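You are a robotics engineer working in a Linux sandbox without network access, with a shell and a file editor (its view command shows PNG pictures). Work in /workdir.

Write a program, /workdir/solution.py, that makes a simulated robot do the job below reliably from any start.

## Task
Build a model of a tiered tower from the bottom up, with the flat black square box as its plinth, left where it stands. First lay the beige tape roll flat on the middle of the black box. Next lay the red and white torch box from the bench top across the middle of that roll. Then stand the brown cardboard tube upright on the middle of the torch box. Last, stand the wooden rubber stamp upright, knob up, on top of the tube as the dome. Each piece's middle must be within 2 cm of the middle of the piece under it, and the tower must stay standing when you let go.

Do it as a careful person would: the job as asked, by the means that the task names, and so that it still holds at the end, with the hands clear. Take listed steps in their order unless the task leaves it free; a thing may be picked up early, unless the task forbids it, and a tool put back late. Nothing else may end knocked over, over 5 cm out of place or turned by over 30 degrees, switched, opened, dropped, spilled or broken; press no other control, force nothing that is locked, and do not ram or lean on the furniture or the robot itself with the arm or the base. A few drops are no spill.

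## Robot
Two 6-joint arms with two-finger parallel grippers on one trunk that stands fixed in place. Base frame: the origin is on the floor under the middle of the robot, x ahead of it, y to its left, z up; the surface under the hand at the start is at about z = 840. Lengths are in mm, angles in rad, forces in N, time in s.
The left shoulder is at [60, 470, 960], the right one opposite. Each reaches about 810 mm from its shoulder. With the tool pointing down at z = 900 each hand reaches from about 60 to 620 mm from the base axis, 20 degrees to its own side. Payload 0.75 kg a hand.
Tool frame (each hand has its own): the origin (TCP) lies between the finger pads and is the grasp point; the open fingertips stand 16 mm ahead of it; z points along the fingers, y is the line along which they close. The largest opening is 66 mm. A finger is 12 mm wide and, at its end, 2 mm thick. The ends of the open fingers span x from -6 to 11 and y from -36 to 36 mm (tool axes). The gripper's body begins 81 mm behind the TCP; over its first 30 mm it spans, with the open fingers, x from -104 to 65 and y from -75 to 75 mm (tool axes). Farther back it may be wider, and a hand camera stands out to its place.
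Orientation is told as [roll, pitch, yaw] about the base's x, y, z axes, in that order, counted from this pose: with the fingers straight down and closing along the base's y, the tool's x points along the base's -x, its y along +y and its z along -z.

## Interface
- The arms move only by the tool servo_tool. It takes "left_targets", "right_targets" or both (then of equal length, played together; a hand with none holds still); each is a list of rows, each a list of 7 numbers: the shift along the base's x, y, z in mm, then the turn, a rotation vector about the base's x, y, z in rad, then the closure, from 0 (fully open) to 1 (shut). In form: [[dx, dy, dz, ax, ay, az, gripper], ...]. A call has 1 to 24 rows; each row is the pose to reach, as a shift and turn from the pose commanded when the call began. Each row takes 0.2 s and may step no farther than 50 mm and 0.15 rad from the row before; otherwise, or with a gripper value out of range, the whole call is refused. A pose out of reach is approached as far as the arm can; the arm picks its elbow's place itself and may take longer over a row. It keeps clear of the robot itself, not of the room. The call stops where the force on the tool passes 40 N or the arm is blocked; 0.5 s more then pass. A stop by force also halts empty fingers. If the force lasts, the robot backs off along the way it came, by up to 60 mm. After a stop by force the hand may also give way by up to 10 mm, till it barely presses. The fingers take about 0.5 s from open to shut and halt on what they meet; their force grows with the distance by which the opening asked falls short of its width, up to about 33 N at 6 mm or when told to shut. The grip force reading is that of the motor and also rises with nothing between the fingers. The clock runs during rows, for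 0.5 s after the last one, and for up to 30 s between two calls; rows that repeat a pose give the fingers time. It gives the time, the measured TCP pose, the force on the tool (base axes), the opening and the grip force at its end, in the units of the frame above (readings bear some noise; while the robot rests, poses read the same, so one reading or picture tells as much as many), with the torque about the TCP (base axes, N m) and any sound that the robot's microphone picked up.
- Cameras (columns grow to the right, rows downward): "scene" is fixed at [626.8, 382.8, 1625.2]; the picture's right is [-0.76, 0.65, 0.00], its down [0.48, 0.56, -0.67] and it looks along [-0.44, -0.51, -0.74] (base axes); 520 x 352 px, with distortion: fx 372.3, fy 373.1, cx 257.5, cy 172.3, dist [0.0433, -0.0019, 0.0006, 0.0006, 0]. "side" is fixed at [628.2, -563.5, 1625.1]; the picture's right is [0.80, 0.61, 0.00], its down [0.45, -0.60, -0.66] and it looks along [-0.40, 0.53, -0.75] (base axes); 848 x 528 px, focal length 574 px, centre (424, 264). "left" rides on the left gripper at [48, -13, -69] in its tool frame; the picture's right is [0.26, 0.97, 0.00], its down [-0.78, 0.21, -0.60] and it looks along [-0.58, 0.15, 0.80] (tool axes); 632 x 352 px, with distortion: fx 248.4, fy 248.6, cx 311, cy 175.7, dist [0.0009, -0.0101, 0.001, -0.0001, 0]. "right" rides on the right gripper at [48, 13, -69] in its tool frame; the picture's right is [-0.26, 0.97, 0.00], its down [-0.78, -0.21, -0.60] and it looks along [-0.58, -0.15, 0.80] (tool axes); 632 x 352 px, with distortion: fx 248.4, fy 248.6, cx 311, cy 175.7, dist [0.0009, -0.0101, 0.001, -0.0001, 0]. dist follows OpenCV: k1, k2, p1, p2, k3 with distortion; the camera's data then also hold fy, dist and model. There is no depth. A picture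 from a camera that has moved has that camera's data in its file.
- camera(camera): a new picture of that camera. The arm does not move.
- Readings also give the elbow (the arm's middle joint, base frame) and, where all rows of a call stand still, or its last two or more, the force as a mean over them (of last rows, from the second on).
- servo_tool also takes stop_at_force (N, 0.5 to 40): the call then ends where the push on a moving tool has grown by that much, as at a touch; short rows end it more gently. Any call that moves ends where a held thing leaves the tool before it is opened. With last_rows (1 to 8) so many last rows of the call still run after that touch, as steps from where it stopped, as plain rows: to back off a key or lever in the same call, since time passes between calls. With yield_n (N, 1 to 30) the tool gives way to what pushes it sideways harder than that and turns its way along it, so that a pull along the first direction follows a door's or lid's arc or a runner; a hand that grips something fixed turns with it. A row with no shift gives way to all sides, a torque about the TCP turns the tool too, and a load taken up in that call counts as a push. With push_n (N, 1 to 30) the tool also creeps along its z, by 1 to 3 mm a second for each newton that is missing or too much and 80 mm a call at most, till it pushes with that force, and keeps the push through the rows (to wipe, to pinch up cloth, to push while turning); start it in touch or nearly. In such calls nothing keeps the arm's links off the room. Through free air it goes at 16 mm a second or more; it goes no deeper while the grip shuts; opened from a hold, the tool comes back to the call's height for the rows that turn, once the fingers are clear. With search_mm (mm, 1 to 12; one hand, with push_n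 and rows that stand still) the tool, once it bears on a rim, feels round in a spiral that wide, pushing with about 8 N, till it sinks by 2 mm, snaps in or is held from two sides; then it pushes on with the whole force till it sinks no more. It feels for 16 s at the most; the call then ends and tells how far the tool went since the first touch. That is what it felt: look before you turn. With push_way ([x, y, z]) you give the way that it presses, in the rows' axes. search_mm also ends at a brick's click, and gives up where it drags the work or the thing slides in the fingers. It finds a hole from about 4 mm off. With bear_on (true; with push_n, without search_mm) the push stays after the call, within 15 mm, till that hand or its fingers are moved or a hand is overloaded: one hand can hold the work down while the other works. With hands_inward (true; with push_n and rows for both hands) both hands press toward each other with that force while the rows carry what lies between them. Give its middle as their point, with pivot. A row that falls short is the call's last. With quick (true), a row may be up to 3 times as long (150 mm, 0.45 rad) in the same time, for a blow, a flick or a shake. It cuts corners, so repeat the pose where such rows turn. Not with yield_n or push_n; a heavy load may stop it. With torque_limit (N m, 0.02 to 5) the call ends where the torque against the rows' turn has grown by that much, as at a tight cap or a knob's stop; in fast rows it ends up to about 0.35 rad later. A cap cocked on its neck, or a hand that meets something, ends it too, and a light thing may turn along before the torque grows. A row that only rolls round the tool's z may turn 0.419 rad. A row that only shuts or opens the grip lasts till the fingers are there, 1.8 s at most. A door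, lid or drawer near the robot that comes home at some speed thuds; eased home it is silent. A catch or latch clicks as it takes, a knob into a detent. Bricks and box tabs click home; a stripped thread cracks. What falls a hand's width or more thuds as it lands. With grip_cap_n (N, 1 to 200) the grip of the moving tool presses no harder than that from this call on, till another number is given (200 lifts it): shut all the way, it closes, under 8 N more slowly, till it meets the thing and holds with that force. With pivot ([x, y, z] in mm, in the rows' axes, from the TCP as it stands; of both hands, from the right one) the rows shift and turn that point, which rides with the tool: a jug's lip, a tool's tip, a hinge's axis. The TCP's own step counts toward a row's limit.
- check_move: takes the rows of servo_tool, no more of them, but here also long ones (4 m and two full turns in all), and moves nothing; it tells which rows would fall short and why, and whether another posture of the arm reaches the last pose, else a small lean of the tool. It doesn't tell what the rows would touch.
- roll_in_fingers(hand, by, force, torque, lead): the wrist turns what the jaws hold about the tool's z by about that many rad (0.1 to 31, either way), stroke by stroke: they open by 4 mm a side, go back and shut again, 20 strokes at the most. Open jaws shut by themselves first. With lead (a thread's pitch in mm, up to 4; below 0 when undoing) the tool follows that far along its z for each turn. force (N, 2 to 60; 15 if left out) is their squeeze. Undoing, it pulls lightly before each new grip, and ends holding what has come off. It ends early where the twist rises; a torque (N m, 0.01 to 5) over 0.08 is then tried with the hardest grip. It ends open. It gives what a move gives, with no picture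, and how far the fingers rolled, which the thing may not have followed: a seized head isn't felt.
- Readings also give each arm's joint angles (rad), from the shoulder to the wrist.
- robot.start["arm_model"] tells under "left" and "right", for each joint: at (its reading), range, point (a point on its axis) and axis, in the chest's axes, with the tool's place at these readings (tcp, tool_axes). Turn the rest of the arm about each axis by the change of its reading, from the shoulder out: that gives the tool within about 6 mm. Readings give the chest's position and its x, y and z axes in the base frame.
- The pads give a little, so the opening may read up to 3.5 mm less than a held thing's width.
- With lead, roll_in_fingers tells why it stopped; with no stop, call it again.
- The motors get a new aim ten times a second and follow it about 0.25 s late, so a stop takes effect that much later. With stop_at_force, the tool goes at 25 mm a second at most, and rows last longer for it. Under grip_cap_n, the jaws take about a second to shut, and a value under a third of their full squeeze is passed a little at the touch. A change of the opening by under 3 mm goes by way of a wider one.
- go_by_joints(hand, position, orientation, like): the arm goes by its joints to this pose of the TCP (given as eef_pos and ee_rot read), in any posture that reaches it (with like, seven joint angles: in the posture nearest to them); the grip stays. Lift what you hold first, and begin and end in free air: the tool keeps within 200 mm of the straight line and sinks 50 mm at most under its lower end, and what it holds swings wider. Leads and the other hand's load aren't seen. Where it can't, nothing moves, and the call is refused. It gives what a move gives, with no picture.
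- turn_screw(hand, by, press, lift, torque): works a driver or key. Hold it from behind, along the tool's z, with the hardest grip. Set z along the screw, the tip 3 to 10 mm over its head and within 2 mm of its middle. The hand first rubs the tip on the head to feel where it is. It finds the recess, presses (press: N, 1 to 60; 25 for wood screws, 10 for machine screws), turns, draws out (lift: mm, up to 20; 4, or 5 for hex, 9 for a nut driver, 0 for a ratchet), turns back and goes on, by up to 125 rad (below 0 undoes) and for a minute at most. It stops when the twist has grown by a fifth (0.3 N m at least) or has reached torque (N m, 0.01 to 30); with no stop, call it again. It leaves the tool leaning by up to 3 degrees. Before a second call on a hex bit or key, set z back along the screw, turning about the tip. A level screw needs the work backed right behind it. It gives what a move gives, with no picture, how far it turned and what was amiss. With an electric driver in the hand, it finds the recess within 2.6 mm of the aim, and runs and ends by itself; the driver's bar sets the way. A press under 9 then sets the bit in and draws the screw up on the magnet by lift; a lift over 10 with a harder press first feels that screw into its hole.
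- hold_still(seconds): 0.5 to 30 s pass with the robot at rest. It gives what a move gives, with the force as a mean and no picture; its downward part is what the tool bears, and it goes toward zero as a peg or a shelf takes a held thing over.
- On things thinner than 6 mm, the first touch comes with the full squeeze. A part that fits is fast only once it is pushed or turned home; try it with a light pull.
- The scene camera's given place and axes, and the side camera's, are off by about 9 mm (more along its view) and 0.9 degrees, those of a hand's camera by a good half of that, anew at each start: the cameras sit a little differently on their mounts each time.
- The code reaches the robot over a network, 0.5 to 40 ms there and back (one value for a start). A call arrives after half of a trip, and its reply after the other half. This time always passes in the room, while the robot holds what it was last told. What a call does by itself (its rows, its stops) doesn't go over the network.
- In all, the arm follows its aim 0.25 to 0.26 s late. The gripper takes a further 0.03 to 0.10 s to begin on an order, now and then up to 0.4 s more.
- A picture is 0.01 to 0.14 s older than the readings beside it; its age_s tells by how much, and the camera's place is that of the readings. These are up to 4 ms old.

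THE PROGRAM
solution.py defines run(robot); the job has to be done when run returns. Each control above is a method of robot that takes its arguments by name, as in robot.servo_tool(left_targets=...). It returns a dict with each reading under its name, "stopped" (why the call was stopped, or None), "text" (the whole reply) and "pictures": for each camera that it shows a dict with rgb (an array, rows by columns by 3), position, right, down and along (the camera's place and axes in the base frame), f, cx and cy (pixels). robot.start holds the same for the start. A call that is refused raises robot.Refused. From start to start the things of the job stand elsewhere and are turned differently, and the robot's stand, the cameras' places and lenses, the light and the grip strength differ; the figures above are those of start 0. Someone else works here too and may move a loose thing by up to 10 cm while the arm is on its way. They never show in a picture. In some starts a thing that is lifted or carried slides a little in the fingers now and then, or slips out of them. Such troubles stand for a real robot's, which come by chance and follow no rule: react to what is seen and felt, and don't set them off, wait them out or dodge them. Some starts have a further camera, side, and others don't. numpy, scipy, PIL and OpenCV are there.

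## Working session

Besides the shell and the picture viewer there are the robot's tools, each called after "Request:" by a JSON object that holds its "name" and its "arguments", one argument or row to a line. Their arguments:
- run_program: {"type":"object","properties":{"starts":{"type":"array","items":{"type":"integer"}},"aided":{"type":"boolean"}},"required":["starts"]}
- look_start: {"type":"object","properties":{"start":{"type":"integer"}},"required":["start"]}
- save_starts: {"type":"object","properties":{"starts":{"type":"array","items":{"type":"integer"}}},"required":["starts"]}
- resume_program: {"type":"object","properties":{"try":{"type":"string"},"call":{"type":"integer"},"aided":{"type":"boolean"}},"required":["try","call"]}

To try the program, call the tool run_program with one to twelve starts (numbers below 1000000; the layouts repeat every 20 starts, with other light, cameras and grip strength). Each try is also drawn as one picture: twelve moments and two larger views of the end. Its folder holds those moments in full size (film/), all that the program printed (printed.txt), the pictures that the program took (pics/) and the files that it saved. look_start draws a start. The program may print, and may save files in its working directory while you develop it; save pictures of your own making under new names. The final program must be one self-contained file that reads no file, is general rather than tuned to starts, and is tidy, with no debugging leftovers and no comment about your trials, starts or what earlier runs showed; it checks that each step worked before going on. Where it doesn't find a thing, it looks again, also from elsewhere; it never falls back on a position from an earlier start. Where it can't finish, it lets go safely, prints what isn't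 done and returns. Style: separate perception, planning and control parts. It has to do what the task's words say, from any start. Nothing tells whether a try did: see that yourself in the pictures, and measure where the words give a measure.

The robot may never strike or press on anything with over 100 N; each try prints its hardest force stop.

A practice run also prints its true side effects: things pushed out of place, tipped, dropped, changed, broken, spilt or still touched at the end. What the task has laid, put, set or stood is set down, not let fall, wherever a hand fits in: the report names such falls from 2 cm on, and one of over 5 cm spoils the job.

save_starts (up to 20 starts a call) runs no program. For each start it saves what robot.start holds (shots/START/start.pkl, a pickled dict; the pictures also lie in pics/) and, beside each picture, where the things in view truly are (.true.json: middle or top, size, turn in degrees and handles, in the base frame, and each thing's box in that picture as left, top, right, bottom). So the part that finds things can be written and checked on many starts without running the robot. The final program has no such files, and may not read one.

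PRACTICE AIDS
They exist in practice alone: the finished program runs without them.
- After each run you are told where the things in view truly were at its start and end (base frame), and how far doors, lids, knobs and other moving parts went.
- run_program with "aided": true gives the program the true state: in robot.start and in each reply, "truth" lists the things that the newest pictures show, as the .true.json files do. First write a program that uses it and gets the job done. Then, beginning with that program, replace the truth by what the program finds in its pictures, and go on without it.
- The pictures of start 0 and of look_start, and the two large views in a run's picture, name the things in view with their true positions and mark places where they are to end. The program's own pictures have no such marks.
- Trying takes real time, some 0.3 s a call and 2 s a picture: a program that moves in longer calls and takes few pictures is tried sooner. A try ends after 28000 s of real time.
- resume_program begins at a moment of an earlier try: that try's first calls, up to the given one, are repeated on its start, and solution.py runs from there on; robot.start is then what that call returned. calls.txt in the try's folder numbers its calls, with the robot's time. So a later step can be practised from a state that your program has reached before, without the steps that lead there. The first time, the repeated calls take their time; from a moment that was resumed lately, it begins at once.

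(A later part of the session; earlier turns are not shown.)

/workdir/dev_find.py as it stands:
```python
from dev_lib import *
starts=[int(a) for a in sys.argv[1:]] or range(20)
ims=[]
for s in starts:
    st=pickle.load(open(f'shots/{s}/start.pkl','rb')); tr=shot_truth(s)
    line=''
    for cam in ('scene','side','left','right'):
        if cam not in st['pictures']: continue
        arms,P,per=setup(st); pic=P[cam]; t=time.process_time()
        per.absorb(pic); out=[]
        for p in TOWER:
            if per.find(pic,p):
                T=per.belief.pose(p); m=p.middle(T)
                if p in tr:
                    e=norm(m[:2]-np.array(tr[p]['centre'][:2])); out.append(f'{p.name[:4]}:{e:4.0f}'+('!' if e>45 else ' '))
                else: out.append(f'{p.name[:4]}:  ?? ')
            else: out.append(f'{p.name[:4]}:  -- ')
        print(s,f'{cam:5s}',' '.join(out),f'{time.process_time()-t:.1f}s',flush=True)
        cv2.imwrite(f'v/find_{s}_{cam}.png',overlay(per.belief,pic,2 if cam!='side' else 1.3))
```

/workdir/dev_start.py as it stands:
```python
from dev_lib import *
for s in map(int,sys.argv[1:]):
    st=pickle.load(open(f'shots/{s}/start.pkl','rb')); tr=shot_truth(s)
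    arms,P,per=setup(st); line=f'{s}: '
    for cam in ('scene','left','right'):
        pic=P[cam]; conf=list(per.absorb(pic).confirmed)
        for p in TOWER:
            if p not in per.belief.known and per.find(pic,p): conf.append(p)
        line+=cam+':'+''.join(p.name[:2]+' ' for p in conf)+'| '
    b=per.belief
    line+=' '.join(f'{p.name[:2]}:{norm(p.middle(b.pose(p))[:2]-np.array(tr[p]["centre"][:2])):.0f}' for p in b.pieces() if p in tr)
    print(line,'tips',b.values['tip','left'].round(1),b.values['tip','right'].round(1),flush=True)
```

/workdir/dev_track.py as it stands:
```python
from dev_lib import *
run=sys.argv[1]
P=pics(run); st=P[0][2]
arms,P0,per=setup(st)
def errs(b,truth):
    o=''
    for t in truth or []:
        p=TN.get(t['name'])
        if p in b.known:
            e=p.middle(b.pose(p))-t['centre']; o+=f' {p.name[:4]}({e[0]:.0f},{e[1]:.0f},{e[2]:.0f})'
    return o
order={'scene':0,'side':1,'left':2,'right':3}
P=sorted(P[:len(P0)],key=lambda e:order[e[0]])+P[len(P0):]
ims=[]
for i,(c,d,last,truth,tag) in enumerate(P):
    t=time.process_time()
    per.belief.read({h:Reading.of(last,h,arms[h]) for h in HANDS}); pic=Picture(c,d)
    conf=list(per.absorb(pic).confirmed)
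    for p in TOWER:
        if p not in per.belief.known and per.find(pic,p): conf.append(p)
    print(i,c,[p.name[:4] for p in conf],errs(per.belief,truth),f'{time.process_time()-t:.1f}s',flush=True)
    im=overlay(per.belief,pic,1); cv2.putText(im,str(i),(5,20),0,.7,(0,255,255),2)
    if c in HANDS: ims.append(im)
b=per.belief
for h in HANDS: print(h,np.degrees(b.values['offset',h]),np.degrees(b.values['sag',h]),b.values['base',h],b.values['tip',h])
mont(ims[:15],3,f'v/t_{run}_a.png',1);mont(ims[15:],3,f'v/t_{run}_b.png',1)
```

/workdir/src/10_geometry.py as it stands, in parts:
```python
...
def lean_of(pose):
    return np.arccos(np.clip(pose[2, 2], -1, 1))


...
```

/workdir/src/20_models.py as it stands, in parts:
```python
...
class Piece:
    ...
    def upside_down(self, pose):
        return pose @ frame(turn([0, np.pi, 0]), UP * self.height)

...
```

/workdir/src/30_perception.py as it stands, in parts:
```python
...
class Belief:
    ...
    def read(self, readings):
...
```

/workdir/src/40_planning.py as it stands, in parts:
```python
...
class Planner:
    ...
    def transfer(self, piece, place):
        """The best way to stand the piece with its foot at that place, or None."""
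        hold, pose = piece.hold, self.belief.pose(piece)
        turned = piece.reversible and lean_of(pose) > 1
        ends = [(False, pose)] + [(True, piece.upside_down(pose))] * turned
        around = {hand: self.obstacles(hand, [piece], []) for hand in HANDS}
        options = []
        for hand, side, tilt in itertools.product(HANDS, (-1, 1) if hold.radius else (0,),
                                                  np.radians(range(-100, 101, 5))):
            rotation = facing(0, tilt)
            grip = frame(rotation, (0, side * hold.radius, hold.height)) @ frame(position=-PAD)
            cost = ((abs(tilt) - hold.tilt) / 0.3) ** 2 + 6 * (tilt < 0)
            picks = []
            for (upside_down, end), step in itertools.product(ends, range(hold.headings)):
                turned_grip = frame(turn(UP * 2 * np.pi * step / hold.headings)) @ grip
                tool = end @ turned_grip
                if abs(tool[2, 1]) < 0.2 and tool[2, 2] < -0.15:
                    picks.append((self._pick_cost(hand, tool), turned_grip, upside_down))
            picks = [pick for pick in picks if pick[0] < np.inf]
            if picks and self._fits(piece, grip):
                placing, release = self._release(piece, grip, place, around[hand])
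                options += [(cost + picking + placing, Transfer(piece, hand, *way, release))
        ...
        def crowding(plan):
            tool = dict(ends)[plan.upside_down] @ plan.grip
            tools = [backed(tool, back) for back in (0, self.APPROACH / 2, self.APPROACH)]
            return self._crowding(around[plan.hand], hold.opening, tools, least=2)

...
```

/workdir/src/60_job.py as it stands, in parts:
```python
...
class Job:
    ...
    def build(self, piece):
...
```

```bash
            if norm(offset[:2]) > self.CENTRED or abs(offset[2]) > 6 or lean_of(pose) > 0.1:
                return piece
        return None

    # ---- moving

    def travel(self, hand, tool):
        for posture in self.planner.route(hand, tool):
            self.control.move(hand, [posture], Control.BRISK)

    def glide(self, hand, tool, pace=Control.CAREFUL):
        self.control.move(hand, self.planner.line(hand, tool), pace)

    def settle(self, hand, tool, within):
        for _ in range(4):
            error = step_between(self.belief.tool(hand), tool)
            if norm(error[:3]) < within and norm(error[3:]) < 0.012:
                break
            self.glide(hand, tool, Control.CAREFUL if norm(error[:3]) > 12 else Control.GENTLE)

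    # ---- one piece

    def build(self, piece):
        support = TOWER[TOWER.index(piece) - 1]
        plan = self.planner.transfer(piece, self.place_on(support))
        if plan is None:
            raise Trouble(f"no grip for the {piece.name}")
        self.post_watcher(plan, support)
        self.pick(plan)
        self.place(plan, support)

    def post_watcher(self, plan, support):
        watcher, grip = other_hand(plan.hand), self.belief.pose(plan.piece) @ plan.grip
        postures = [self.planner.joints(plan.hand, tool) for tool in (
            grip, plan.release, shifted(plan.release, UP * Planner.HOVER))]
        postures.append(self.control.reading(plan.hand).joints)
        _, tool = self.planner.viewpoint(watcher, self.place_on(support), 250, 0.45, 990, postures)
        self.travel(watcher, self.planner.rest(watcher) if tool is None else tool)
        self.look(watcher)

    def pick(self, plan):
        hand, piece = plan.hand, plan.piece
        _, tool = self.planner.viewpoint(hand, piece.middle(self.belief.pose(piece)), 270, 0.75, 990)
        self.travel(hand, tool)
        self.look(hand)
        self.travel(hand, backed(self.belief.pose(piece) @ plan.grip, Planner.APPROACH))
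        self.look(hand)
        if piece.hold.opening < FULL_OPENING:
            self.control.fingers(hand, piece.hold.opening)
        self.settle(hand, backed(self.belief.pose(piece) @ plan.grip, 35), 3)
        self.look(hand)
        self.settle(hand, self.belief.pose(piece) @ plan.grip, 2)
        self.look(hand)
        self.settle(hand, self.belief.pose(piece) @ plan.grip, 2)
        self.control.fingers(hand, piece.hold.width + 5, piece.hold.width - 2, 0)
        self.belief.hand_over(piece, hand)
        self.belief.doubt(piece, (1.5, 2.5, 1.5, 0.03, 0.03, 0.04))
        self.glide(hand, shifted(self.belief.tool(hand), UP * 40))
        self.look(hand)

    def place(self, plan, support):
        hand, piece, watcher = plan.hand, plan.piece, other_hand(plan.hand)
        release = self.planner.release(piece, self.place_on(support))
        self.travel(hand, shifted(release, UP * Planner.HOVER))
        for height in (20, 6):
            self.belief.doubt(piece, (1.5, 0.5, 1.5, 0.015, 0.03, 0.015))
            self.look(watcher, hand)
            self.settle(hand, self.planner.upright(piece, self.place_on(support) + UP * height), 1.5)
        self.belief.doubt(piece, (0.7, 0.3, 0.7, 0.005, 0.01, 0.005))
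        self.look(watcher, hand)
        self.glide(hand, self.planner.upright(piece, self.place_on(support) - UP * self.PRESS), Control.GENTLE)
        self.look(watcher)
        width = self.control.reading(hand).opening
        self.control.fingers(hand, width - 1, width + 4, width + 10, piece.hold.opening)
        pose = self.belief.pose(piece)
        place = np.r_[pose[:2, 3], self.place_on(support)[2]]
        self.belief.put(piece, levelled(pose, place), (3, 3, 0.7, 0.01, 0.01, 0.05))
        self.glide(hand, backed(self.belief.tool(hand), Planner.APPROACH))
        self.control.fingers(hand, FULL_OPENING)
        self.look(watcher, hand)


def run(robot):
    Job(robot).run()
EOF
cat > src/dev_wrap.py <<'EOF'


# ---------------------------------------------------------------- development logging
import pickle, time, traceback
np.set_printoptions(precision=1, suppress=True, linewidth=200)
_TN = {'flat dark box': PLINTH, 'beige tape roll': ROLL, 'torch box': TORCH, 'empty label core': TUBE, 'rubber stamp': STAMP}
_S = dict(t=0, truth=None, n=0, log=[], calls=0)


class _Spy:
    def __init__(s, robot):
        s.r, s.start, s.Refused = robot, robot.start, robot.Refused
        _S['log'].append(('start', None, {k: v for k, v in robot.start.items() if k != 'pictures'}))

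    def __getattr__(s, name):
        def call(**kw):
            r = getattr(s.r, name)(**kw)
            _S['calls'] += 1
            _S['t'] = r.get('t', _S['t'])
            if r.get('truth'): _S['truth'] = r['truth']
            _S['log'].append((name, kw, {k: v for k, v in r.items() if k != 'pictures'}))
            _S['last'] = r if 't' in r else _S.get('last')
            return r
        return call


def _say(*a): print(f"[{_S['t']:6.1f} #{_S['calls']}]", *a)


def _overlay(belief, pic, name):
    im = np.ascontiguousarray(pic.rgb[:, :, ::-1].astype(np.uint8)); v = View(belief, pic)
    for b in belief.pieces() + ([pic.camera] if pic.camera in HANDS else []):
        X, t = v.outline(b, 4); s = v.visible(X, b)
        if not s.any(): continue
        u, n, d = v.normals(X[s], t[s]); w = pic.nearest_edges(u, n, np.hypot(.8, np.minimum(.35 * pic.focal[0] / d, 1.5)))[1]
        for q, ww in zip(u, w):
            x, y = np.rint(q).astype(int); im[max(y - 1, 0):y + 1, max(x - 1, 0):x + 1] = (0, 255, 0) if ww > .5 else (0, 0, 255)
    cv2.putText(im, name, (5, 20), 0, .6, (0, 255, 255), 2)
    cv2.imwrite(f'ov_{name}.jpg', im, [cv2.IMWRITE_JPEG_QUALITY, 92])


def _wrap(cls, name, after=None, before=None):
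    f = getattr(cls, name)
    def g(self, *a, **k):
        b = before(self, *a, **k) if before else None
        r = f(self, *a, **k)
        if after: after(self, r, b, *a, **k)
        return r
    setattr(cls, name, g)


def _absorbed(per, r, before, pic):
    b = per.belief; _S['n'] += 1; name = f"{_S['n']:03d}_{pic.camera}"
    pickle.dump((before, pic.camera, pic.rgb.astype(np.uint8), pic.focal, pic.centre, pic.distortion, pic.pose, per.bench_colours, _S['truth']), open(f'st_{name}.pkl', 'wb'))
    _overlay(b, pic, name)
    tr = {_TN[t['name']]: t for t in _S['truth'] or [] if t['name'] in _TN}
    err = {p: p.middle(b.pose(p)) - tr[p]['centre'] for p in b.pieces() if p in tr}
    ref = err.get(PLINTH, 0)
    text = ' '.join(f"{p.name[:4]}{e - (0 if p is PLINTH else ref)}" for p, e in err.items())
    for p in b.holder:
        text += f" lean {np.degrees(lean_of(b.pose(p))):.1f}" + (f"/{tr[p]['tilt']}" if p in tr else '') + f" inhand{b.values[p][:3, 3]}"
    _say(name, 'ok:' + ','.join(p.name[:4] for p in TOWER if p in r.confirmed), 'MISSED:' * bool(r.missed) + ','.join(p.name[:4] for p in r.missed), text)


def _snapshot(per, pic):
    b = per.belief; nm = lambda k: k.name if isinstance(k, Piece) else k
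    return dict(values={nm(k): v for k, v in b.values.items()}, cov=b.covariance.copy(), known=[p.name for p in b.known], loose=[p.name for p in b.loose],
                holder={p.name: h for p, h in b.holder.items()}, readings={h: (r.joints, r.opening) for h, r in b.readings.items()})


def _moved(c, r, b, hand, postures, pace):
    arm = c.perception.belief.arms[hand]; q = c.reading(hand).joints
    e = step_between(arm.pose(postures[-1]), arm.pose(q)); d = step_between(arm.pose(b), arm.pose(postures[-1]))
    _say(f"  move {hand} by {d[:3]} err {e[:3]} {np.degrees(norm(e[3:])):.1f}deg dq {((postures[-1] - b) * 1000).round()} eq {((q - postures[-1]) * 1000).round()} F {_S['last'][hand + '_contact_force']} op {c.reading(hand).opening}")


def _planned(pl, r, b, piece, place):
    if r is None: return _say('no plan', piece.name)
    tool = pl.belief.pose(piece) @ r.grip
    _say(f"PLAN {piece.name} {r.hand} tilt {np.degrees(np.arccos(-r.grip[2, 2])):.0f} head {np.degrees(heading_of(tool)):.0f} -> {np.degrees(heading_of(r.release)):.0f} flip {r.upside_down}",
         pl.belief.joints_for(r.hand, tool), pl.belief.joints_for(r.hand, r.release), f"cpu {time.process_time() - b:.1f}")


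_wrap(Perception, 'absorb', _absorbed, _snapshot)
_wrap(Perception, 'find', lambda per, r, b, pic, piece, *a, **k: _say('find', piece.name, pic.camera, r, per.belief.pose(piece)[:3, 3] if r else '', f"lean {np.degrees(lean_of(per.belief.pose(piece))):.0f}" if r else ''))
_wrap(Control, 'move', _moved, lambda c, hand, *a: c.reading(hand).joints)
_wrap(Control, 'fingers', lambda c, r, b, hand, *o: _say('  fingers', hand, np.round(o), '->', c.reading(hand).opening, _S['last'][hand + '_grasp_force']))
_wrap(Planner, 'transfer', _planned, lambda *a: time.process_time())
_run = run


def run(robot):
    try:
        _run(_Spy(robot))
    except Exception:
        traceback.print_exc(file=__import__('sys').stdout)
    _say('END cpu', time.process_time())
    pickle.dump(_S['log'], open('log.pkl', 'wb'))
EOF
cat > build.sh <<'EOF'
#!/bin/sh
cd /workdir
cat src/[1-6]0_*.py > solution.py
[ "$1" = dev ] && cat src/dev_wrap.py >> solution.py
python -m py_compile solution.py && wc -l solution.py
EOF
chmod +x build.sh; ./build.sh dev
cat > dev_plan.py <<'EOF'
from dev_lib import *
import os
np.set_printoptions(precision=1)
def perceived(s):
    st=pickle.load(open(f'shots/{s}/start.pkl','rb')); tr=shot_truth(s)
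    arms,P,per=setup(st)
    for p,t in tr.items():
        yaw=np.radians(t['yaw']); per.belief.put(p,frame(turn(UP*yaw),(*t['centre'][:2],840)),np.zeros(6))
    return per
for s in map(int,sys.argv[1:]):
    per=perceived(s); pl=Planner(per); b=per.belief
    for sup,p in zip(TOWER,TOWER[1:]):
        t=time.process_time(); place=sup.top(b.pose(sup)); r=pl.transfer(p,place)
        if r is None: print(s,p.name,'NONE'); b.put(p,frame(position=place),np.zeros(6)); continue
        tool=b.pose(p)@r.grip; ob=pl.obstacles(r.hand,[p],[]); arm=b.arms[r.hand]
        q,q2=b.joints_for(r.hand,tool),b.joints_for(r.hand,r.release)
        post=[q,q2]; w=other_hand(r.hand); c,v=pl.viewpoint(w,place,250,.45,990,post)
        print(s,f"{p.name[:6]} {r.hand:5s} tilt {np.degrees(np.arccos(-r.grip[2, 2])):.0f} head {np.degrees(heading_of(tool)):4.0f}({np.degrees(arm.heading(tool[:3,3])):4.0f}) -> {np.degrees(heading_of(r.release)):4.0f}({np.degrees(arm.heading(place)):4.0f})",q[3:],q2[3:],f'slack {arm.slack(tool):.0f} {arm.slack(r.release):.0f} room {ob.clearance(q,p.hold.opening):.0f} {ob.clearance(q2,p.hold.opening):.0f} view {c:.1f} {time.process_time()-t:.1f}s',flush=True)
        b.put(p,r.release@inv(r.grip),np.zeros(6))
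EOF
export OMP_NUM_THREADS=1; (python dev_plan.py 0 1 2 3 4 5 6 7 8 9 > v/f1.txt 2>&1 &  python dev_plan.py 10 11 12 13 14 15 16 17 18 19 > v/f2.txt 2>&1; wait); cat v/f1.txt v/f2.txt
```

```text
1681 solution.py
Traceback (most recent call last):
  File "/workdir/dev_plan.py", line 13, in <module>
    t=time.process_time(); place=sup.top(b.pose(sup)); r=pl.transfer(p,place)
                                                         ~~~~~~~~~~~^^^^^^^^^
  File "/workdir/src/40_planning.py", line 124, in transfer
    ends = [(False, pose)] + [(True, piece.upside_down(pose))] * turned
                             ~~~~~~~~~~~~~~~~~~~~~~~~~~~~~~~~~~^~~~~~~~
TypeError: can't multiply sequence by non-int of type 'numpy.bool'
Traceback (most recent call last):
  File "/workdir/dev_plan.py", line 13, in <module>
    t=time.process_time(); place=sup.top(b.pose(sup)); r=pl.transfer(p,place)
                                                         ~~~~~~~~~~~^^^^^^^^^
  File "/workdir/src/40_planning.py", line 124, in transfer
    ends = [(False, pose)] + [(True, piece.upside_down(pose))] * turned
                             ~~~~~~~~~~~~~~~~~~~~~~~~~~~~~~~~~~^~~~~~~~
TypeError: can't multiply sequence by non-int of type 'numpy.bool'
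```

```bash
cd /workdir && python - <<'EOF'
s=open('src/40_planning.py').read()
s=s.replace('''        turned = piece.reversible and lean_of(pose) > 1
        ends = [(False, pose)] + [(True, piece.upside_down(pose))] * turned
''','''        ends = {False: pose}
        if piece.reversible and lean_of(pose) > 1:
            ends[True] = piece.upside_down(pose)
''').replace("itertools.product(ends, range","itertools.product(ends.items(), range").replace("dict(ends)[","ends[")
open('src/40_planning.py','w').write(s)
EOF
export OMP_NUM_THREADS=1; (python dev_plan.py 0 1 2 3 4 5 6 7 8 9 > v/f1.txt 2>&1 &  python dev_plan.py 10 11 12 13 14 15 16 17 18 19 > v/f2.txt 2>&1; wait); cat v/f1.txt v/f2.txt
```

```text
0 tape r left  tilt 20 head  -33( -37) ->  -44( -56) [-0.1  0.6  0.1] [-0.1  1.1  0.2] slack 240 57 room 18 16 view 1.7 7.1s
0 torch  right tilt 15 head   90(  25) ->   53(  53) [ 0.3  0.8 -1.5] [-0.   1.3 -0. ] slack 308 55 room 20 17 view 1.6 6.8s
0 cardbo left  tilt 35 head  -37( -38) ->  -56( -56) [-0.   0.4  0. ] [-0.  1. -0.] slack 175 53 room 27 42 view 1.8 4.7s
0 rubber right tilt 45 head   -0(  26) ->   53(  53) [-1.   0.5  1.4] [-0.  1. -0.] slack 196 68 room 44 39 view 1.3 3.1s
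1 tape r left  tilt 20 head  -22( -27) ->  -30( -54) [-0.1  0.5  0.2] [-0.1  1.1  0.4] slack 271 54 room 18 16 view 1.6 6.2s
1 torch  right tilt 20 head   90(  38) ->   51(  51) [ 0.4  0.8 -1.3] [ 0.   1.2 -0. ] slack 201 58 room 19 17 view 1.6 6.3s
1 cardbo left  tilt 40 head  -42( -30) ->  -54( -54) [ 0.5  0.4 -0.6] [ 0.   0.9 -0. ] slack 170 62 room 54 42 view 1.8 3.0s
1 rubber right tilt 45 head   60(  32) ->   51(  51) [ 1.   0.6 -1.4] [ 0.  1. -0.] slack 158 56 room 20 38 view 1.3 2.2s
2 tape r left  tilt 20 head  -46( -50) ->  -64( -52) [-0.   0.6  0.1] [ 0.1  1.1 -0.2] slack 254 59 room 18 16 view 4.8 6.7s
2 torch  right tilt 25 head   90(  31) ->   52(  52) [ 0.6  0.8 -1.7] [-0.   1.1 -0. ] slack 288 54 room 19 16 view 1.3 4.7s
2 cardbo left  tilt 35 head  -29( -26) ->  -52( -52) [ 0.1  0.4 -0.1] [ 0.  1. -0.] slack 178 54 room 54 42 view 1.9 2.5s
2 rubber right tilt 50 head   45(  20) ->   52(  52) [ 1.3  0.5 -1.7] [-0.   0.9 -0. ] slack 206 55 room 47 39 view 1.2 1.8s
3 tape r left  tilt 20 head  -42( -46) ->  -89( -53) [-0.1  0.5  0.1] [ 0.3  1.  -0.8] slack 295 133 room 18 17 view 3.9 8.7s
3 torch  right tilt 30 head   90(  43) ->   46(  58) [ 0.7  0.7 -1.6] [-0.1  1.   0.3] slack 271 58 room 19 17 view 1.4 7.1s
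3 cardbo left  tilt 35 head  -31( -33) ->  -53( -53) [-0.1  0.4  0.1] [ 0.   0.9 -0. ] slack 207 115 room 18 42 view 1.7 3.8s
3 rubber right tilt 55 head   60(  33) ->   58(  58) [ 1.7  0.5 -2.1] [ 0.   0.8 -0. ] slack 248 62 room 47 41 view 0.8 2.0s
4 tape r left  tilt 20 head  -35( -40) ->  -58( -46) [-0.1  0.6  0.2] [ 0.1  1.  -0.2] slack 253 75 room 18 16 view 4.4 6.5s
4 torch  right tilt 40 head   90(  36) ->   52(  52) [ 1.   0.8 -1.9] [ 0.   0.8 -0. ] slack 244 48 room 19 16 view 1.1 2.7s
4 cardbo left  tilt 35 head  -29( -27) ->  -46( -46) [ 0.1  0.4 -0.1] [-0.  1. -0.] slack 176 68 room 41 42 view 2.1 2.7s
4 rubber right tilt 65 head   60(  33) ->   52(  52) [ 1.7  0.6 -2.1] [ 0.   0.5 -0. ] slack 133 52 room 32 48 view 0.9 1.5s
5 tape r left  tilt 20 head  -35( -32) ->  -28( -52) [ 0.   0.5 -0.1] [-0.1  1.1  0.4] slack 279 57 room 18 16 view 1.8 7.9s
5 torch  right tilt 25 head   90(  36) ->   51(  51) [ 0.6  0.8 -1.6] [-0.  1. -0.] slack 284 62 room 19 17 view 1.3 5.9s
5 cardbo left  tilt 40 head  -48( -29) ->  -52( -52) [ 0.7  0.4 -1. ] [ 0.   0.9 -0. ] slack 188 66 room 54 42 view 1.8 2.7s
5 rubber right tilt 50 head   -0(  26) ->   51(  51) [-1.3  0.5  1.7] [-0.   0.9 -0. ] slack 199 62 room 39 39 view 1.2 2.1s
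6 tape r left  tilt 20 head  -37( -39) ->  -75( -51) [-0.   0.6  0.1] [ 0.1  1.1 -0.4] slack 232 55 room 18 16 view 4.8 7.4s
6 torch  right tilt 25 head   90(  23) ->   51(  51) [ 0.6  0.9 -1.7] [ 0.   1.1 -0. ] slack 233 50 room 14 17 view 1.3 6.9s
6 cardbo left  tilt 40 head  -47( -26) ->  -51( -51) [ 0.8  0.5 -1.1] [ 0.   0.9 -0. ] slack 213 63 room 54 42 view 1.9 4.6s
6 rubber right tilt 50 head   45(  21) ->   51(  51) [ 1.5  0.4 -1.9] [ 0.   0.9 -0. ] slack 261 51 room 47 40 view 1.2 3.4s
7 tape r left  tilt 20 head  -53( -48) ->  -64( -52) [ 0.1  0.5 -0.2] [ 0.1  1.1 -0.2] slack 275 59 room 18 16 view 4.7 8.1s
7 torch  right tilt 25 head   90(  26) ->   52(  52) [ 0.6  0.9 -1.7] [ 0.   1.1 -0. ] slack 251 54 room 19 16 view 1.3 7.6s
7 cardbo left  tilt 35 head  -45( -36) ->  -52( -52) [ 0.2  0.5 -0.4] [-0.  1. -0.] slack 163 54 room 20 42 view 1.9 3.3s
7 rubber right tilt 50 head   75(  42) ->   52(  52) [ 1.4  0.6 -1.9] [ 0.   0.9 -0. ] slack 252 55 room 30 39 view 1.2 3.6s
8 tape r left  tilt 20 head  -46( -44) ->  -64( -52) [ 0.   0.6 -0.1] [ 0.1  1.1 -0.2] slack 256 59 room 18 16 view 4.8 5.7s
8 torch  right tilt 25 head   90(  42) ->   52(  52) [ 0.6  0.7 -1.5] [-0.   1.1 -0. ] slack 295 55 room 19 16 view 1.3 5.4s
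8 cardbo left  tilt 35 head  -32( -33) ->  -52( -52) [-0.   0.4  0. ] [-0.  1. -0.] slack 189 54 room 48 42 view 1.9 2.6s
8 rubber right tilt 50 head   60(  31) ->   52(  52) [ 1.3  0.5 -1.8] [-0.   0.9 -0. ] slack 211 55 room 47 39 view 1.2 2.7s
9 tape r left  tilt 20 head  -36( -42) ->  -89( -53) [-0.1  0.5  0.2] [ 0.3  1.  -0.8] slack 274 132 room 18 17 view 3.9 9.4s
9 torch  right tilt 30 head   90(  51) ->   70(  58) [ 0.8  0.6 -1.5] [ 0.1  1.  -0.3] slack 307 58 room 19 17 view 1.4 8.5s
9 cardbo left  tilt 35 head  -43( -33) ->  -53( -53) [ 0.3  0.4 -0.5] [-0.   0.9 -0. ] slack 192 115 room 16 42 view 1.7 3.2s
9 rubber right tilt 55 head   75(  47) ->   58(  58) [ 1.6  0.6 -2.1] [ 0.   0.8 -0. ] slack 249 62 room 36 42 view 0.8 3.3s
10 tape r left  tilt 20 head  -51( -44) ->  -64( -52) [ 0.1  0.5 -0.2] [ 0.1  1.1 -0.2] slack 280 59 room 18 16 view 4.8 5.6s
10 torch  right tilt 25 head   90(  30) ->   52(  52) [ 0.6  0.8 -1.7] [-0.   1.1 -0. ] slack 288 54 room 19 16 view 1.3 4.7s
10 cardbo left  tilt 35 head  -30( -32) ->  -52( -52) [-0.   0.4  0.1] [-0.  1. -0.] slack 182 54 room 54 42 view 1.9 2.4s
10 rubber right tilt 50 head   75(  38) ->   52(  52) [ 1.2  0.7 -1.8] [-0.   0.9 -0. ] slack 197 55 room 27 39 view 1.2 2.9s
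11 tape r left  tilt 20 head  -14(  -9) ->  -36( -48) [ 0.1  0.5 -0.2] [-0.1  0.7  0.2] slack 338 220 room 18 16 view 1.9 14.0s
11 torch  left  tilt 35 head  -90( -69) ->  -48( -48) [ 0.4  0.8 -0.6] [-0.   0.5 -0. ] slack 48 245 room 19 16 view 9.1 8.8s
11 cardbo left  tilt 30 head  -12(  -9) ->  -48( -48) [ 0.1  0.5 -0.1] [-0.   0.9 -0. ] slack 249 179 room 54 44 view 1.7 3.8s
11 rubber left  tilt 40 head  -15( -52) ->  -48( -48) [-0.6  0.9  1. ] [-0.  1. -0.] slack 44 146 room 25 39 view 3.5 3.8s
12 tape r left  tilt 20 head  -54( -49) ->  -64( -52) [ 0.1  0.6 -0.2] [ 0.1  1.1 -0.2] slack 260 59 room 18 16 view 4.7 6.4s
12 torch  right tilt 30 head  -90(  36) ->   52(  52) [-0.4  1.5  2.4] [ 0.   0.9 -0. ] slack 104 72 room 9 17 view 1.4 5.4s
12 cardbo left  tilt 40 head  -56( -39) ->  -52( -52) [ 0.6  0.4 -0.9] [ 0.   0.9 -0. ] slack 190 72 room 18 42 view 1.8 4.1s
12 rubber right tilt 50 head   -0(  29) ->   52(  52) [-1.4  0.5  1.9] [ 0.   0.9 -0. ] slack 257 55 room 47 39 view 1.2 2.3s
13 tape r left  tilt 25 head  -40( -42) ->  -34( -58) [-0.1  0.4  0.1] [-0.2  1.2  0.4] slack 258 21 room 18 15 view 1.8 4.9s
13 torch  right tilt 10 head   90(  18) ->   35(  47) [ 0.2  0.9 -1.5] [-0.   1.3  0.2] slack 294 76 room 20 18 view 1.5 8.1s
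13 cardbo left  tilt 50 head  -66( -42) ->  -58( -58) [ 1.1  0.5 -1.5] [ 0.   0.7 -0. ] slack 159 50 room 33 43 view 1.6 3.4s
13 rubber right tilt 35 head   45(  23) ->   47(  47) [ 0.7  0.5 -1.1] [-0.   1.2 -0. ] slack 250 65 room 46 39 view 1.5 3.0s
14 tape r left  tilt 20 head  -22( -23) ->  -49( -49) [-0.   0.6  0. ] [ 0.   1.  -0.1] slack 249 87 room 18 16 view 1.8 7.6s
14 torch  right tilt 35 head   90(  34) ->   55(  55) [ 0.8  0.8 -1.9] [ 0.   0.9 -0. ] slack 266 52 room 11 16 view 1.3 4.7s
14 cardbo left  tilt 35 head  -22( -29) ->  -49( -49) [-0.2  0.5  0.3] [ 0.   0.9 -0. ] slack 146 88 room 22 42 view 1.8 4.4s
14 rubber right tilt 60 head   -0(  33) ->   55(  55) [-1.7  0.7  2.3] [ 0.   0.7 -0. ] slack 287 55 room 40 45 view 0.9 2.5s
15 tape r left  tilt 20 head  -57( -50) ->  -64( -52) [ 0.1  0.6 -0.2] [ 0.1  1.1 -0.2] slack 250 59 room 18 16 view 4.7 8.2s
15 torch  right tilt 25 head   90(  36) ->   52(  52) [ 0.6  0.8 -1.5] [-0.   1.1 -0. ] slack 243 54 room 19 16 view 1.3 5.4s
15 cardbo left  tilt 35 head  -47( -33) ->  -52( -52) [ 0.4  0.4 -0.7] [ 0.  1. -0.] slack 221 54 room 54 42 view 1.9 3.1s
15 rubber right tilt 50 head   60(  32) ->   52(  52) [ 1.3  0.5 -1.7] [-0.   0.9 -0. ] slack 196 55 room 46 39 view 1.2 2.3s
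16 tape r left  tilt 25 head  -45( -44) ->  -74( -50) [ 0.   0.5 -0.1] [ 0.2  1.1 -0.5] slack 224 35 room 18 16 view 4.1 4.1s
16 torch  right tilt 30 head   90(  27) ->   47(  47) [ 0.6  0.9 -1.7] [ 0.   0.9 -0. ] slack 191 62 room 19 17 view 1.3 4.6s
16 cardbo left  tilt 45 head   -4( -31) ->  -50( -50) [-1.   0.5  1.4] [ 0.   0.8 -0. ] slack 187 47 room 55 42 view 1.9 2.6s
16 rubber right tilt 55 head   60(  29) ->   47(  47) [ 1.5  0.6 -1.9] [ 0.   0.8 -0. ] slack 199 63 room 47 41 view 1.1 2.7s
17 tape r left  tilt 25 head  -45( -44) ->  -30( -54) [ 0.   0.5 -0.1] [-0.2  1.   0.5] slack 248 46 room 18 15 view 1.8 8.3s
17 torch  right tilt 20 head   90(  39) ->   49(  49) [ 0.4  0.8 -1.3] [-0.   1.1 -0. ] slack 256 66 room 19 17 view 1.5 7.1s
17 cardbo left  tilt 45 head  -15( -40) ->  -54( -54) [-1.   0.5  1.4] [ 0.   0.8 -0. ] slack 197 57 room 27 43 view 1.8 3.5s
17 rubber right tilt 45 head   45(  18) ->   49(  49) [ 1.3  0.5 -1.8] [-0.  1. -0.] slack 292 63 room 47 38 view 1.3 2.5s
18 tape r left  tilt 20 head  -35( -38) ->  -61( -49) [-0.   0.6  0.1] [ 0.1  1.1 -0.2] slack 247 53 room 18 16 view 4.5 6.3s
18 torch  right tilt 30 head   90(  40) ->   63(  51) [ 0.7  0.8 -1.6] [ 0.1  1.  -0.3] slack 235 46 room 19 17 view 1.3 6.2s
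18 cardbo left  tilt 40 head  -43( -30) ->  -49( -49) [ 0.4  0.4 -0.6] [ 0.   0.9 -0. ] slack 146 67 room 35 42 view 1.9 2.2s
18 rubber right tilt 55 head   -0(  25) ->   51(  51) [-1.6  0.5  2. ] [ 0.   0.8 -0. ] slack 208 51 room 47 41 view 1.1 1.9s
19 tape r left  tilt 25 head  -32( -29) ->  -49( -49) [ 0.1  0.5 -0.1] [ 0.   1.  -0.1] slack 229 52 room 18 15 view 1.7 4.4s
19 torch  right tilt 30 head   90(  37) ->   50(  50) [ 0.7  0.8 -1.6] [-0.  1. -0.] slack 225 48 room 19 16 view 1.4 4.3s
19 cardbo left  tilt 40 head  -16( -25) ->  -49( -49) [-0.4  0.4  0.5] [ 0.   0.9 -0. ] slack 165 57 room 54 42 view 2.0 2.5s
19 rubber right tilt 55 head   -0(  23) ->   50(  50) [-1.5  0.4  1.8] [-0.   0.8 -0. ] slack 174 51 room 47 41 view 1.1 2.1s
```

```bash
cd /workdir && ./build.sh dev
```

```text
1682 solution.py
```

Request:
{"name": "run_program", "arguments": {
  "starts": [0,1],
  "aided": true
}}

```text
start 0: the program ran to its end; ended at 189 s after 100 calls; force stops 1, the hardest at 41 N; side effects: goods is still touched; picture: runs/006_start0/film.png
truly, at the start (base frame, mm): beige tape roll middle [367.0, 180.0, 864.0], turned -3.0 degrees; flat dark box middle [399.0, -25.0, 865.0], turned 94.0 degrees; torch box middle [326.0, -346.0, 865.0], turned -90.0 degrees; empty label core middle [477.0, 145.0, 892.0], turned -112.0 degrees; rubber stamp middle [531.0, -242.0, 879.0], turned -90.0 degrees; small carton front flap middle [577.0, -435.0, 995.0], turned to 104.0 degrees (shut 0.0, open 110.0); small carton left flap middle [645.0, -343.0, 990.0], turned to 108.0 degrees (shut 0.0, open 110.0)
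truly, at the end (base frame, mm): beige tape roll middle [465.0, 204.0, 864.0], turned -2.0 degrees; flat dark box middle [399.0, -25.0, 865.0], turned 94.0 degrees; torch box middle [331.0, -345.0, 1157.0], turned -155.0 degrees; empty label core middle [482.0, 137.0, 892.0], turned -114.0 degrees; rubber stamp middle [531.0, -242.0, 879.0], turned -90.0 degrees; small carton front flap middle [577.0, -435.0, 995.0], turned to 104.0 degrees (shut 0.0, open 110.0); small carton left flap middle [645.0, -343.0, 990.0], turned to 108.0 degrees (shut 0.0, open 110.0); small carton right flap middle [645.0, -522.0, 991.0], turned to 98.0 degrees (shut 0.0, open 110.0); wide carton front flap middle [494.0, 688.0, 1048.0], turned to 221.2 degrees (shut 0.0, open 150.0); ochre carton front flap middle [517.0, 696.0, 1104.0], turned to 218.2 degrees (shut 0.0, open 150.0); large carton front flap middle [545.0, 690.0, 1143.0], turned to 213.3 degrees (shut 0.0, open 150.0); tall carton front flap middle [575.0, 689.0, 1183.0], turned to 211.3 degrees (shut 0.0, open 150.0); small carton back flap middle [712.0, -435.0, 995.0], turned to 102.0 degrees (shut 0.0, open 110.0); small carton middle [645.0, -435.0, 902.0], turned -90.0 degrees; huge carton front flap middle [481.0, 702.0, 981.0], turned to 236.0 degrees (shut 0.0, open 150.0)
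truly, parts that move: small carton front flap turns from 0 (shut) to 110 (open) degrees: 104 at the start, 104 to 104 on the way, 104 at the end; small carton left flap turns from 0 (shut) to 110 (open) degrees: 108 at the start, 108 to 108 on the way, 108 at the end; small carton right flap turns from 0 (shut) to 110 (open) degrees: 98 at the start, 98 to 98 on the way, 98 at the end; small carton back flap turns from 0 (shut) to 110 (open) degrees: 102 at the start, 102 to 102 on the way, 102 at the end; wide carton front flap turns from 0 (shut) to 150 (open) degrees: 221.2 at the start, 221.2 to 221.2 on the way, 221.2 at the end; ochre carton front flap turns from 0 (shut) to 150 (open) degrees: 218.2 at the start, 218.2 to 218.2 on the way, 218.2 at the end; large carton front flap turns from 0 (shut) to 150 (open) degrees: 213.3 at the start, 213.3 to 213.3 on the way, 213.3 at the end; tall carton front flap turns from 0 (shut) to 150 (open) degrees: 211.3 at the start, 211.3 to 211.3 on the way, 211.3 at the end
4.6 #92] no plan tape roll
Trouble: no grip for the tape roll
[ 184.6 #93]   move left by [226.4  95.7 -72.8] err [ 1.9  2.9 -1.5] 0.5deg dq [-829.   30.  267.  -95. -374.  140.] eq [-16.   2.   2.   7.  -0. -21.] F [-0.2, -1.1, 7.5] op 40.1
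[ 187.6 #94]   move right by [ 110.9 -162.8  162.8] err [ 3.7  1.6 -9.7] 1.8deg dq [-688.   93. -697.  157.  830. -269.] eq [ 1. 23.  8. -2.  0.  1.] F [-11.9, -4.6, -15.0] op 49.3
[ 188.6 #99] 031_scene ok:blac,torc,card,rubb MISSED:tape blac[-2.7  5.5 -0.6] tape[-153.5   92.9  301.4] torc[ 2.5 -1.1  1.6] card[-0.3  2.2  1.1] rubb[ 2.3 -1.   0.6] lean 5.9/0 inhand[ 15.4 -47.4  32.6] lean 2.6/3 inhand[13.   0.3 36.5]
[ 188.6 #99] 032_side ok:blac,torc,card,rubb MISSED:tape blac[-2.6  5.3 -0.6] tape[-153.6   92.9  301.3] torc[ 1.6 -1.7  1.3] card[0. 2. 1.] rubb[ 2.1 -1.   0.7] lean 5.9/0 inhand[ 15.4 -47.4  32.6] lean 2.8/3 inhand[13.2  0.5 36.4]
[ 188.6 #99] 033_left ok: MISSED:tape blac[-2.6  5.3 -0.6] tape[-153.6   92.9  301.3] torc[ 1.6 -1.7  1.3] card[0. 2. 1.] rubb[ 2.1 -1.   0.7] lean 5.9/0 inhand[ 15.4 -47.4  32.6] lean 2.8/3 inhand[13.2  0.5 36.4]
[ 188.6 #99] 034_right ok:blac,torc  blac[-2.6  5.2 -0.6] tape[-153.6   92.9  301.3] torc[ 1.9 -1.5  1.7] card[0. 2. 1.] rubb[ 2.2 -1.   0.7] lean 5.9/0 inhand[ 15.4 -47.4  32.6] lean 2.6/3 inhand[13.2  0.4 36.3]
amiss: Piece(name='tape roll', solids=[<<run_path>.Ring object at 0x7f5ec7a6d2b0>], height=48, body=array([[ 45. ,   0. ,  45. ],
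       [ 41.6,  17.2,  45. ],
       [ 31.8,  31.8,  45. ],
       [ 17.2,  41.6,  45. ],
       [  0. ,  45. ,  45. ],
       [-17.2,  41.6,  45. ],
       [-31.8,  31.8,  45. ],
       [-41.6,  17.2,  45. ],
       [-45. ,   0. ,  45. ],
       [-41.6, -17.2,  45. ],
       [-31.8, -31.8,  45. ],
       [-17.2, -41.6,  45. ],
       [ -0. , -45. ,  45. ],
       [ 17.2, -41.6,  45. ],
       [ 31.8, -31.8,  45. ],
       [ 41.6, -17.2,  45. ],
       [ 45. ,   0. ,  20. ],
       [ 31.8,  31.8,  20. ],
       [  0. ,  45. ,  20. ],
       [-31.8,  31.8,  20. ],
       [-45. ,   0. ,  20. ],
       [-31.8, -31.8,  20. ],
       [ -0. , -45. ,  20. ],
       [ 31.8, -31.8,  20. ]]), colours=[((0.18, 0.55), (0.58, 1.0), (-0.45, 1.2))], symmetry=0, hold=Hold(radius=45, height=32, width=15, opening=40, tilt=0.4, headings=24), toppled=(array([[  0. ,   0. ,   1. , -24. ],
       [  0. ,   1. ,   0. ,   0. ],
       [ -1. ,   0. ,   0. ,  52.5],
       [  0. ,   0. ,   0. ,   1. ]]),), reversible=True)
[ 188.6 #99] END cpu 88.444783697

start 1: the program ran to its end; ended at 313 s after 206 calls; force stops 0; side effects: none; picture: runs/006_start1/film.png
truly, at the start (base frame, mm): beige tape roll middle [384.0, 251.0, 864.0], turned -37.0 degrees; flat dark box middle [420.0, -21.0, 865.0], turned -93.0 degrees; torch box middle [399.0, -209.0, 865.0], turned -90.0 degrees; empty label core middle [532.0, 193.0, 892.0], turned -117.0 degrees; rubber stamp middle [536.0, -177.0, 879.0], turned -90.0 degrees; small carton left flap middle [645.0, -293.0, 990.0], turned to 108.0 degrees (shut 0.0, open 110.0); small carton front flap middle [577.0, -385.0, 995.0], turned to 104.0 degrees (shut 0.0, open 110.0)
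truly, at the end (base frame, mm): beige tape roll middle [421.0, -21.0, 914.0], turned -85.0 degrees; flat dark box middle [420.0, -21.0, 865.0], turned -93.0 degrees; torch box middle [421.0, -21.0, 963.0], turned -129.0 degrees; empty label core middle [424.0, -18.0, 1040.0], turned -159.0 degrees; rubber stamp middle [421.0, -15.0, 1131.0], turned -97.0 degrees; small carton front flap middle [577.0, -385.0, 995.0], turned to 104.0 degrees (shut 0.0, open 110.0); small carton left flap middle [645.0, -293.0, 990.0], turned to 108.0 degrees (shut 0.0, open 110.0); small carton right flap middle [645.0, -472.0, 991.0], turned to 98.0 degrees (shut 0.0, open 110.0); small carton back flap middle [712.0, -385.0, 995.0], turned to 102.0 degrees (shut 0.0, open 110.0); small carton middle [645.0, -385.0, 902.0], turned -90.0 degrees
truly, parts that move: small carton left flap turns from 0 (shut) to 110 (open) degrees: 108 at the start, 108 to 108 on the way, 108 at the end; small carton front flap turns from 0 (shut) to 110 (open) degrees: 104 at the start, 104 to 104 on the way, 104 at the end; small carton right flap turns from 0 (shut) to 110 (open) degrees: 98 at the start, 98 to 98 on the way, 98 at the end; small carton back flap turns from 0 (shut) to 110 (open) degrees: 102 at the start, 102 to 102 on the way, 102 at the end; huge carton right flap turns from 0 (shut) to 150 (open) degrees: 241 at the start, 241 to 241 on the way, 241 at the end; wide carton right flap turns from 0 (shut) to 150 (open) degrees: 226.2 at the start, 226.2 to 226.2 on the way, 226.2 at the end; ochre carton right flap turns from 0 (shut) to 150 (open) degrees: 217.2 at the start, 217.2 to 217.2 on the way, 217.2 at the end; ctrl key slides from 0 (shut) to 3 (open) mm: -0 at the start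, -0 to -0 on the way, -0 at the end
 1.6  0.4] 0.2deg dq [  4.   1.  -8. -13.   9.   3.] eq [ 3.  2. -3. -1. -2.  4.] F [-3.6, -5.0, -3.7] op 24.9
[ 291.2 #187]   move right by [ 0.7 -1.6 -0.3] err [ 0.6 -0.7 -1.2] 0.3deg dq [-3. -2.  3.  1.  2. -4.] eq [-1.  1.  1. -3.  2. -2.] F [13.4, 17.7, 8.7] op 24.9
[ 292.2 #190] 060_left ok:blac,tape,torc,card,rubb  blac[-0.4 -1.  -0.8] tape[0.6 1.1 1.2] torc[0.7 1.1 0.9] card[0.8 0.8 1.8] rubb[2.  0.2 2.5] lean 0.5/0 inhand[39.4 -3.3 37.2]
[ 292.2 #190] 061_right ok:rubb  blac[-0.4 -1.  -0.8] tape[0.6 1.1 1.2] torc[0.7 1.1 0.9] card[0.8 0.8 1.8] rubb[1.9 0.2 2.5] lean 0.4/0 inhand[39.2 -3.2 37.4]
[ 295.8 #191]   move right by [-1.3  1.6 -5.8] err [-1.3  2.   1.7] 0.5deg dq [  2.  -4.  27.   3. -24.   4.] eq [ 3. -0. -2.  2. -4. -0.] F [15.9, 18.9, 12.3] op 24.9
[ 296.8 #193] 062_left ok:blac,tape,torc,card,rubb  blac[-0.3 -1.  -0.8] tape[0.6 1.1 1.2] torc[0.7 1.1 0.9] card[0.8 0.7 1.8] rubb[ 2.6 -0.4  2.4] lean 0.4/1 inhand[39.2 -3.2 37.4]
[ 300.0 #194]   fingers right [24. 29. 35. 56.] -> 55.3 0.0
[ 302.3 #195]   move right by [-34.5 -45.2  55.9] err [ 0.3  0.6 -0.6] 0.2deg dq [   1. -174.   59.   -1.  115.    0.] eq [ 0.  4. -5.  1.  4. -0.] F [13.4, 16.8, 11.0] op 55.3
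[ 303.3 #196]   fingers right [66.] -> 65.3 0.0
[ 304.3 #199] 063_left ok:blac,tape,torc,card,rubb  blac[-0.4 -0.9 -0.8] tape[0.6 1.1 1.2] torc[0.7 1.1 0.9] card[0.8 0.8 1.8] rubb[ 3.2 -0.9  2. ]
[ 304.3 #199] 064_right ok:rubb  blac[-0.3 -1.  -0.8] tape[0.6 1.1 1.2] torc[0.7 1.1 0.9] card[0.7 0.8 1.8] rubb[ 2.4 -0.3  2.2]
[ 308.4 #200]   move left by [ 58.8 211.2   9.6] err [ 0.4 -4.4  1.1] 0.3deg dq [-596.  -29. -150.   91.  619. -130.] eq [ 12.  12. -16.   1.   9.  11.] F [-1.9, -0.2, -10.9] op 65.8
[ 311.5 #201]   move right by [ -53.4 -288.3  -24.4] err [-1.2 -0.6 10.3] 1.2deg dq [-452. -433.  397.    6.  579.  -12.] eq [  3.  -6. -28.  -4.  13.   1.] F [11.2, 6.6, 10.3] op 65.3
[ 312.5 #206] 065_scene ok:blac,tape,torc,card,rubb  blac[ 0.  -1.1 -0.9] tape[0.4 1.  1.3] torc[0.5 0.9 1. ] card[0.6 0.5 1.8] rubb[0.9 0.8 2.6]
[ 312.5 #206] 066_side ok:blac,tape,torc  blac[ 0.4 -0.9 -0.9] tape[0.1 0.8 1.2] torc[0.2 0.8 1. ] card[0.3 0.4 1.8] rubb[0.5 0.7 2.6]
[ 312.5 #206] 067_left ok:blac,tape  blac[ 0.5 -0.8 -0.8] tape[-0.1  0.7  1.1] torc[0.  0.7 0.9] card[0.2 0.3 1.7] rubb[0.4 0.6 2.5]
[ 312.5 #206] 068_right ok:blac,tape,torc  blac[-1.8  0.3 -1. ] tape[ 2.3 -0.3  1.3] torc[ 2.4 -0.4  1. ] card[ 2.5 -0.8  1.8] rubb[ 2.7 -0.5  2.7]
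amiss: None
[ 312.5 #206] END cpu 90.245478342
```

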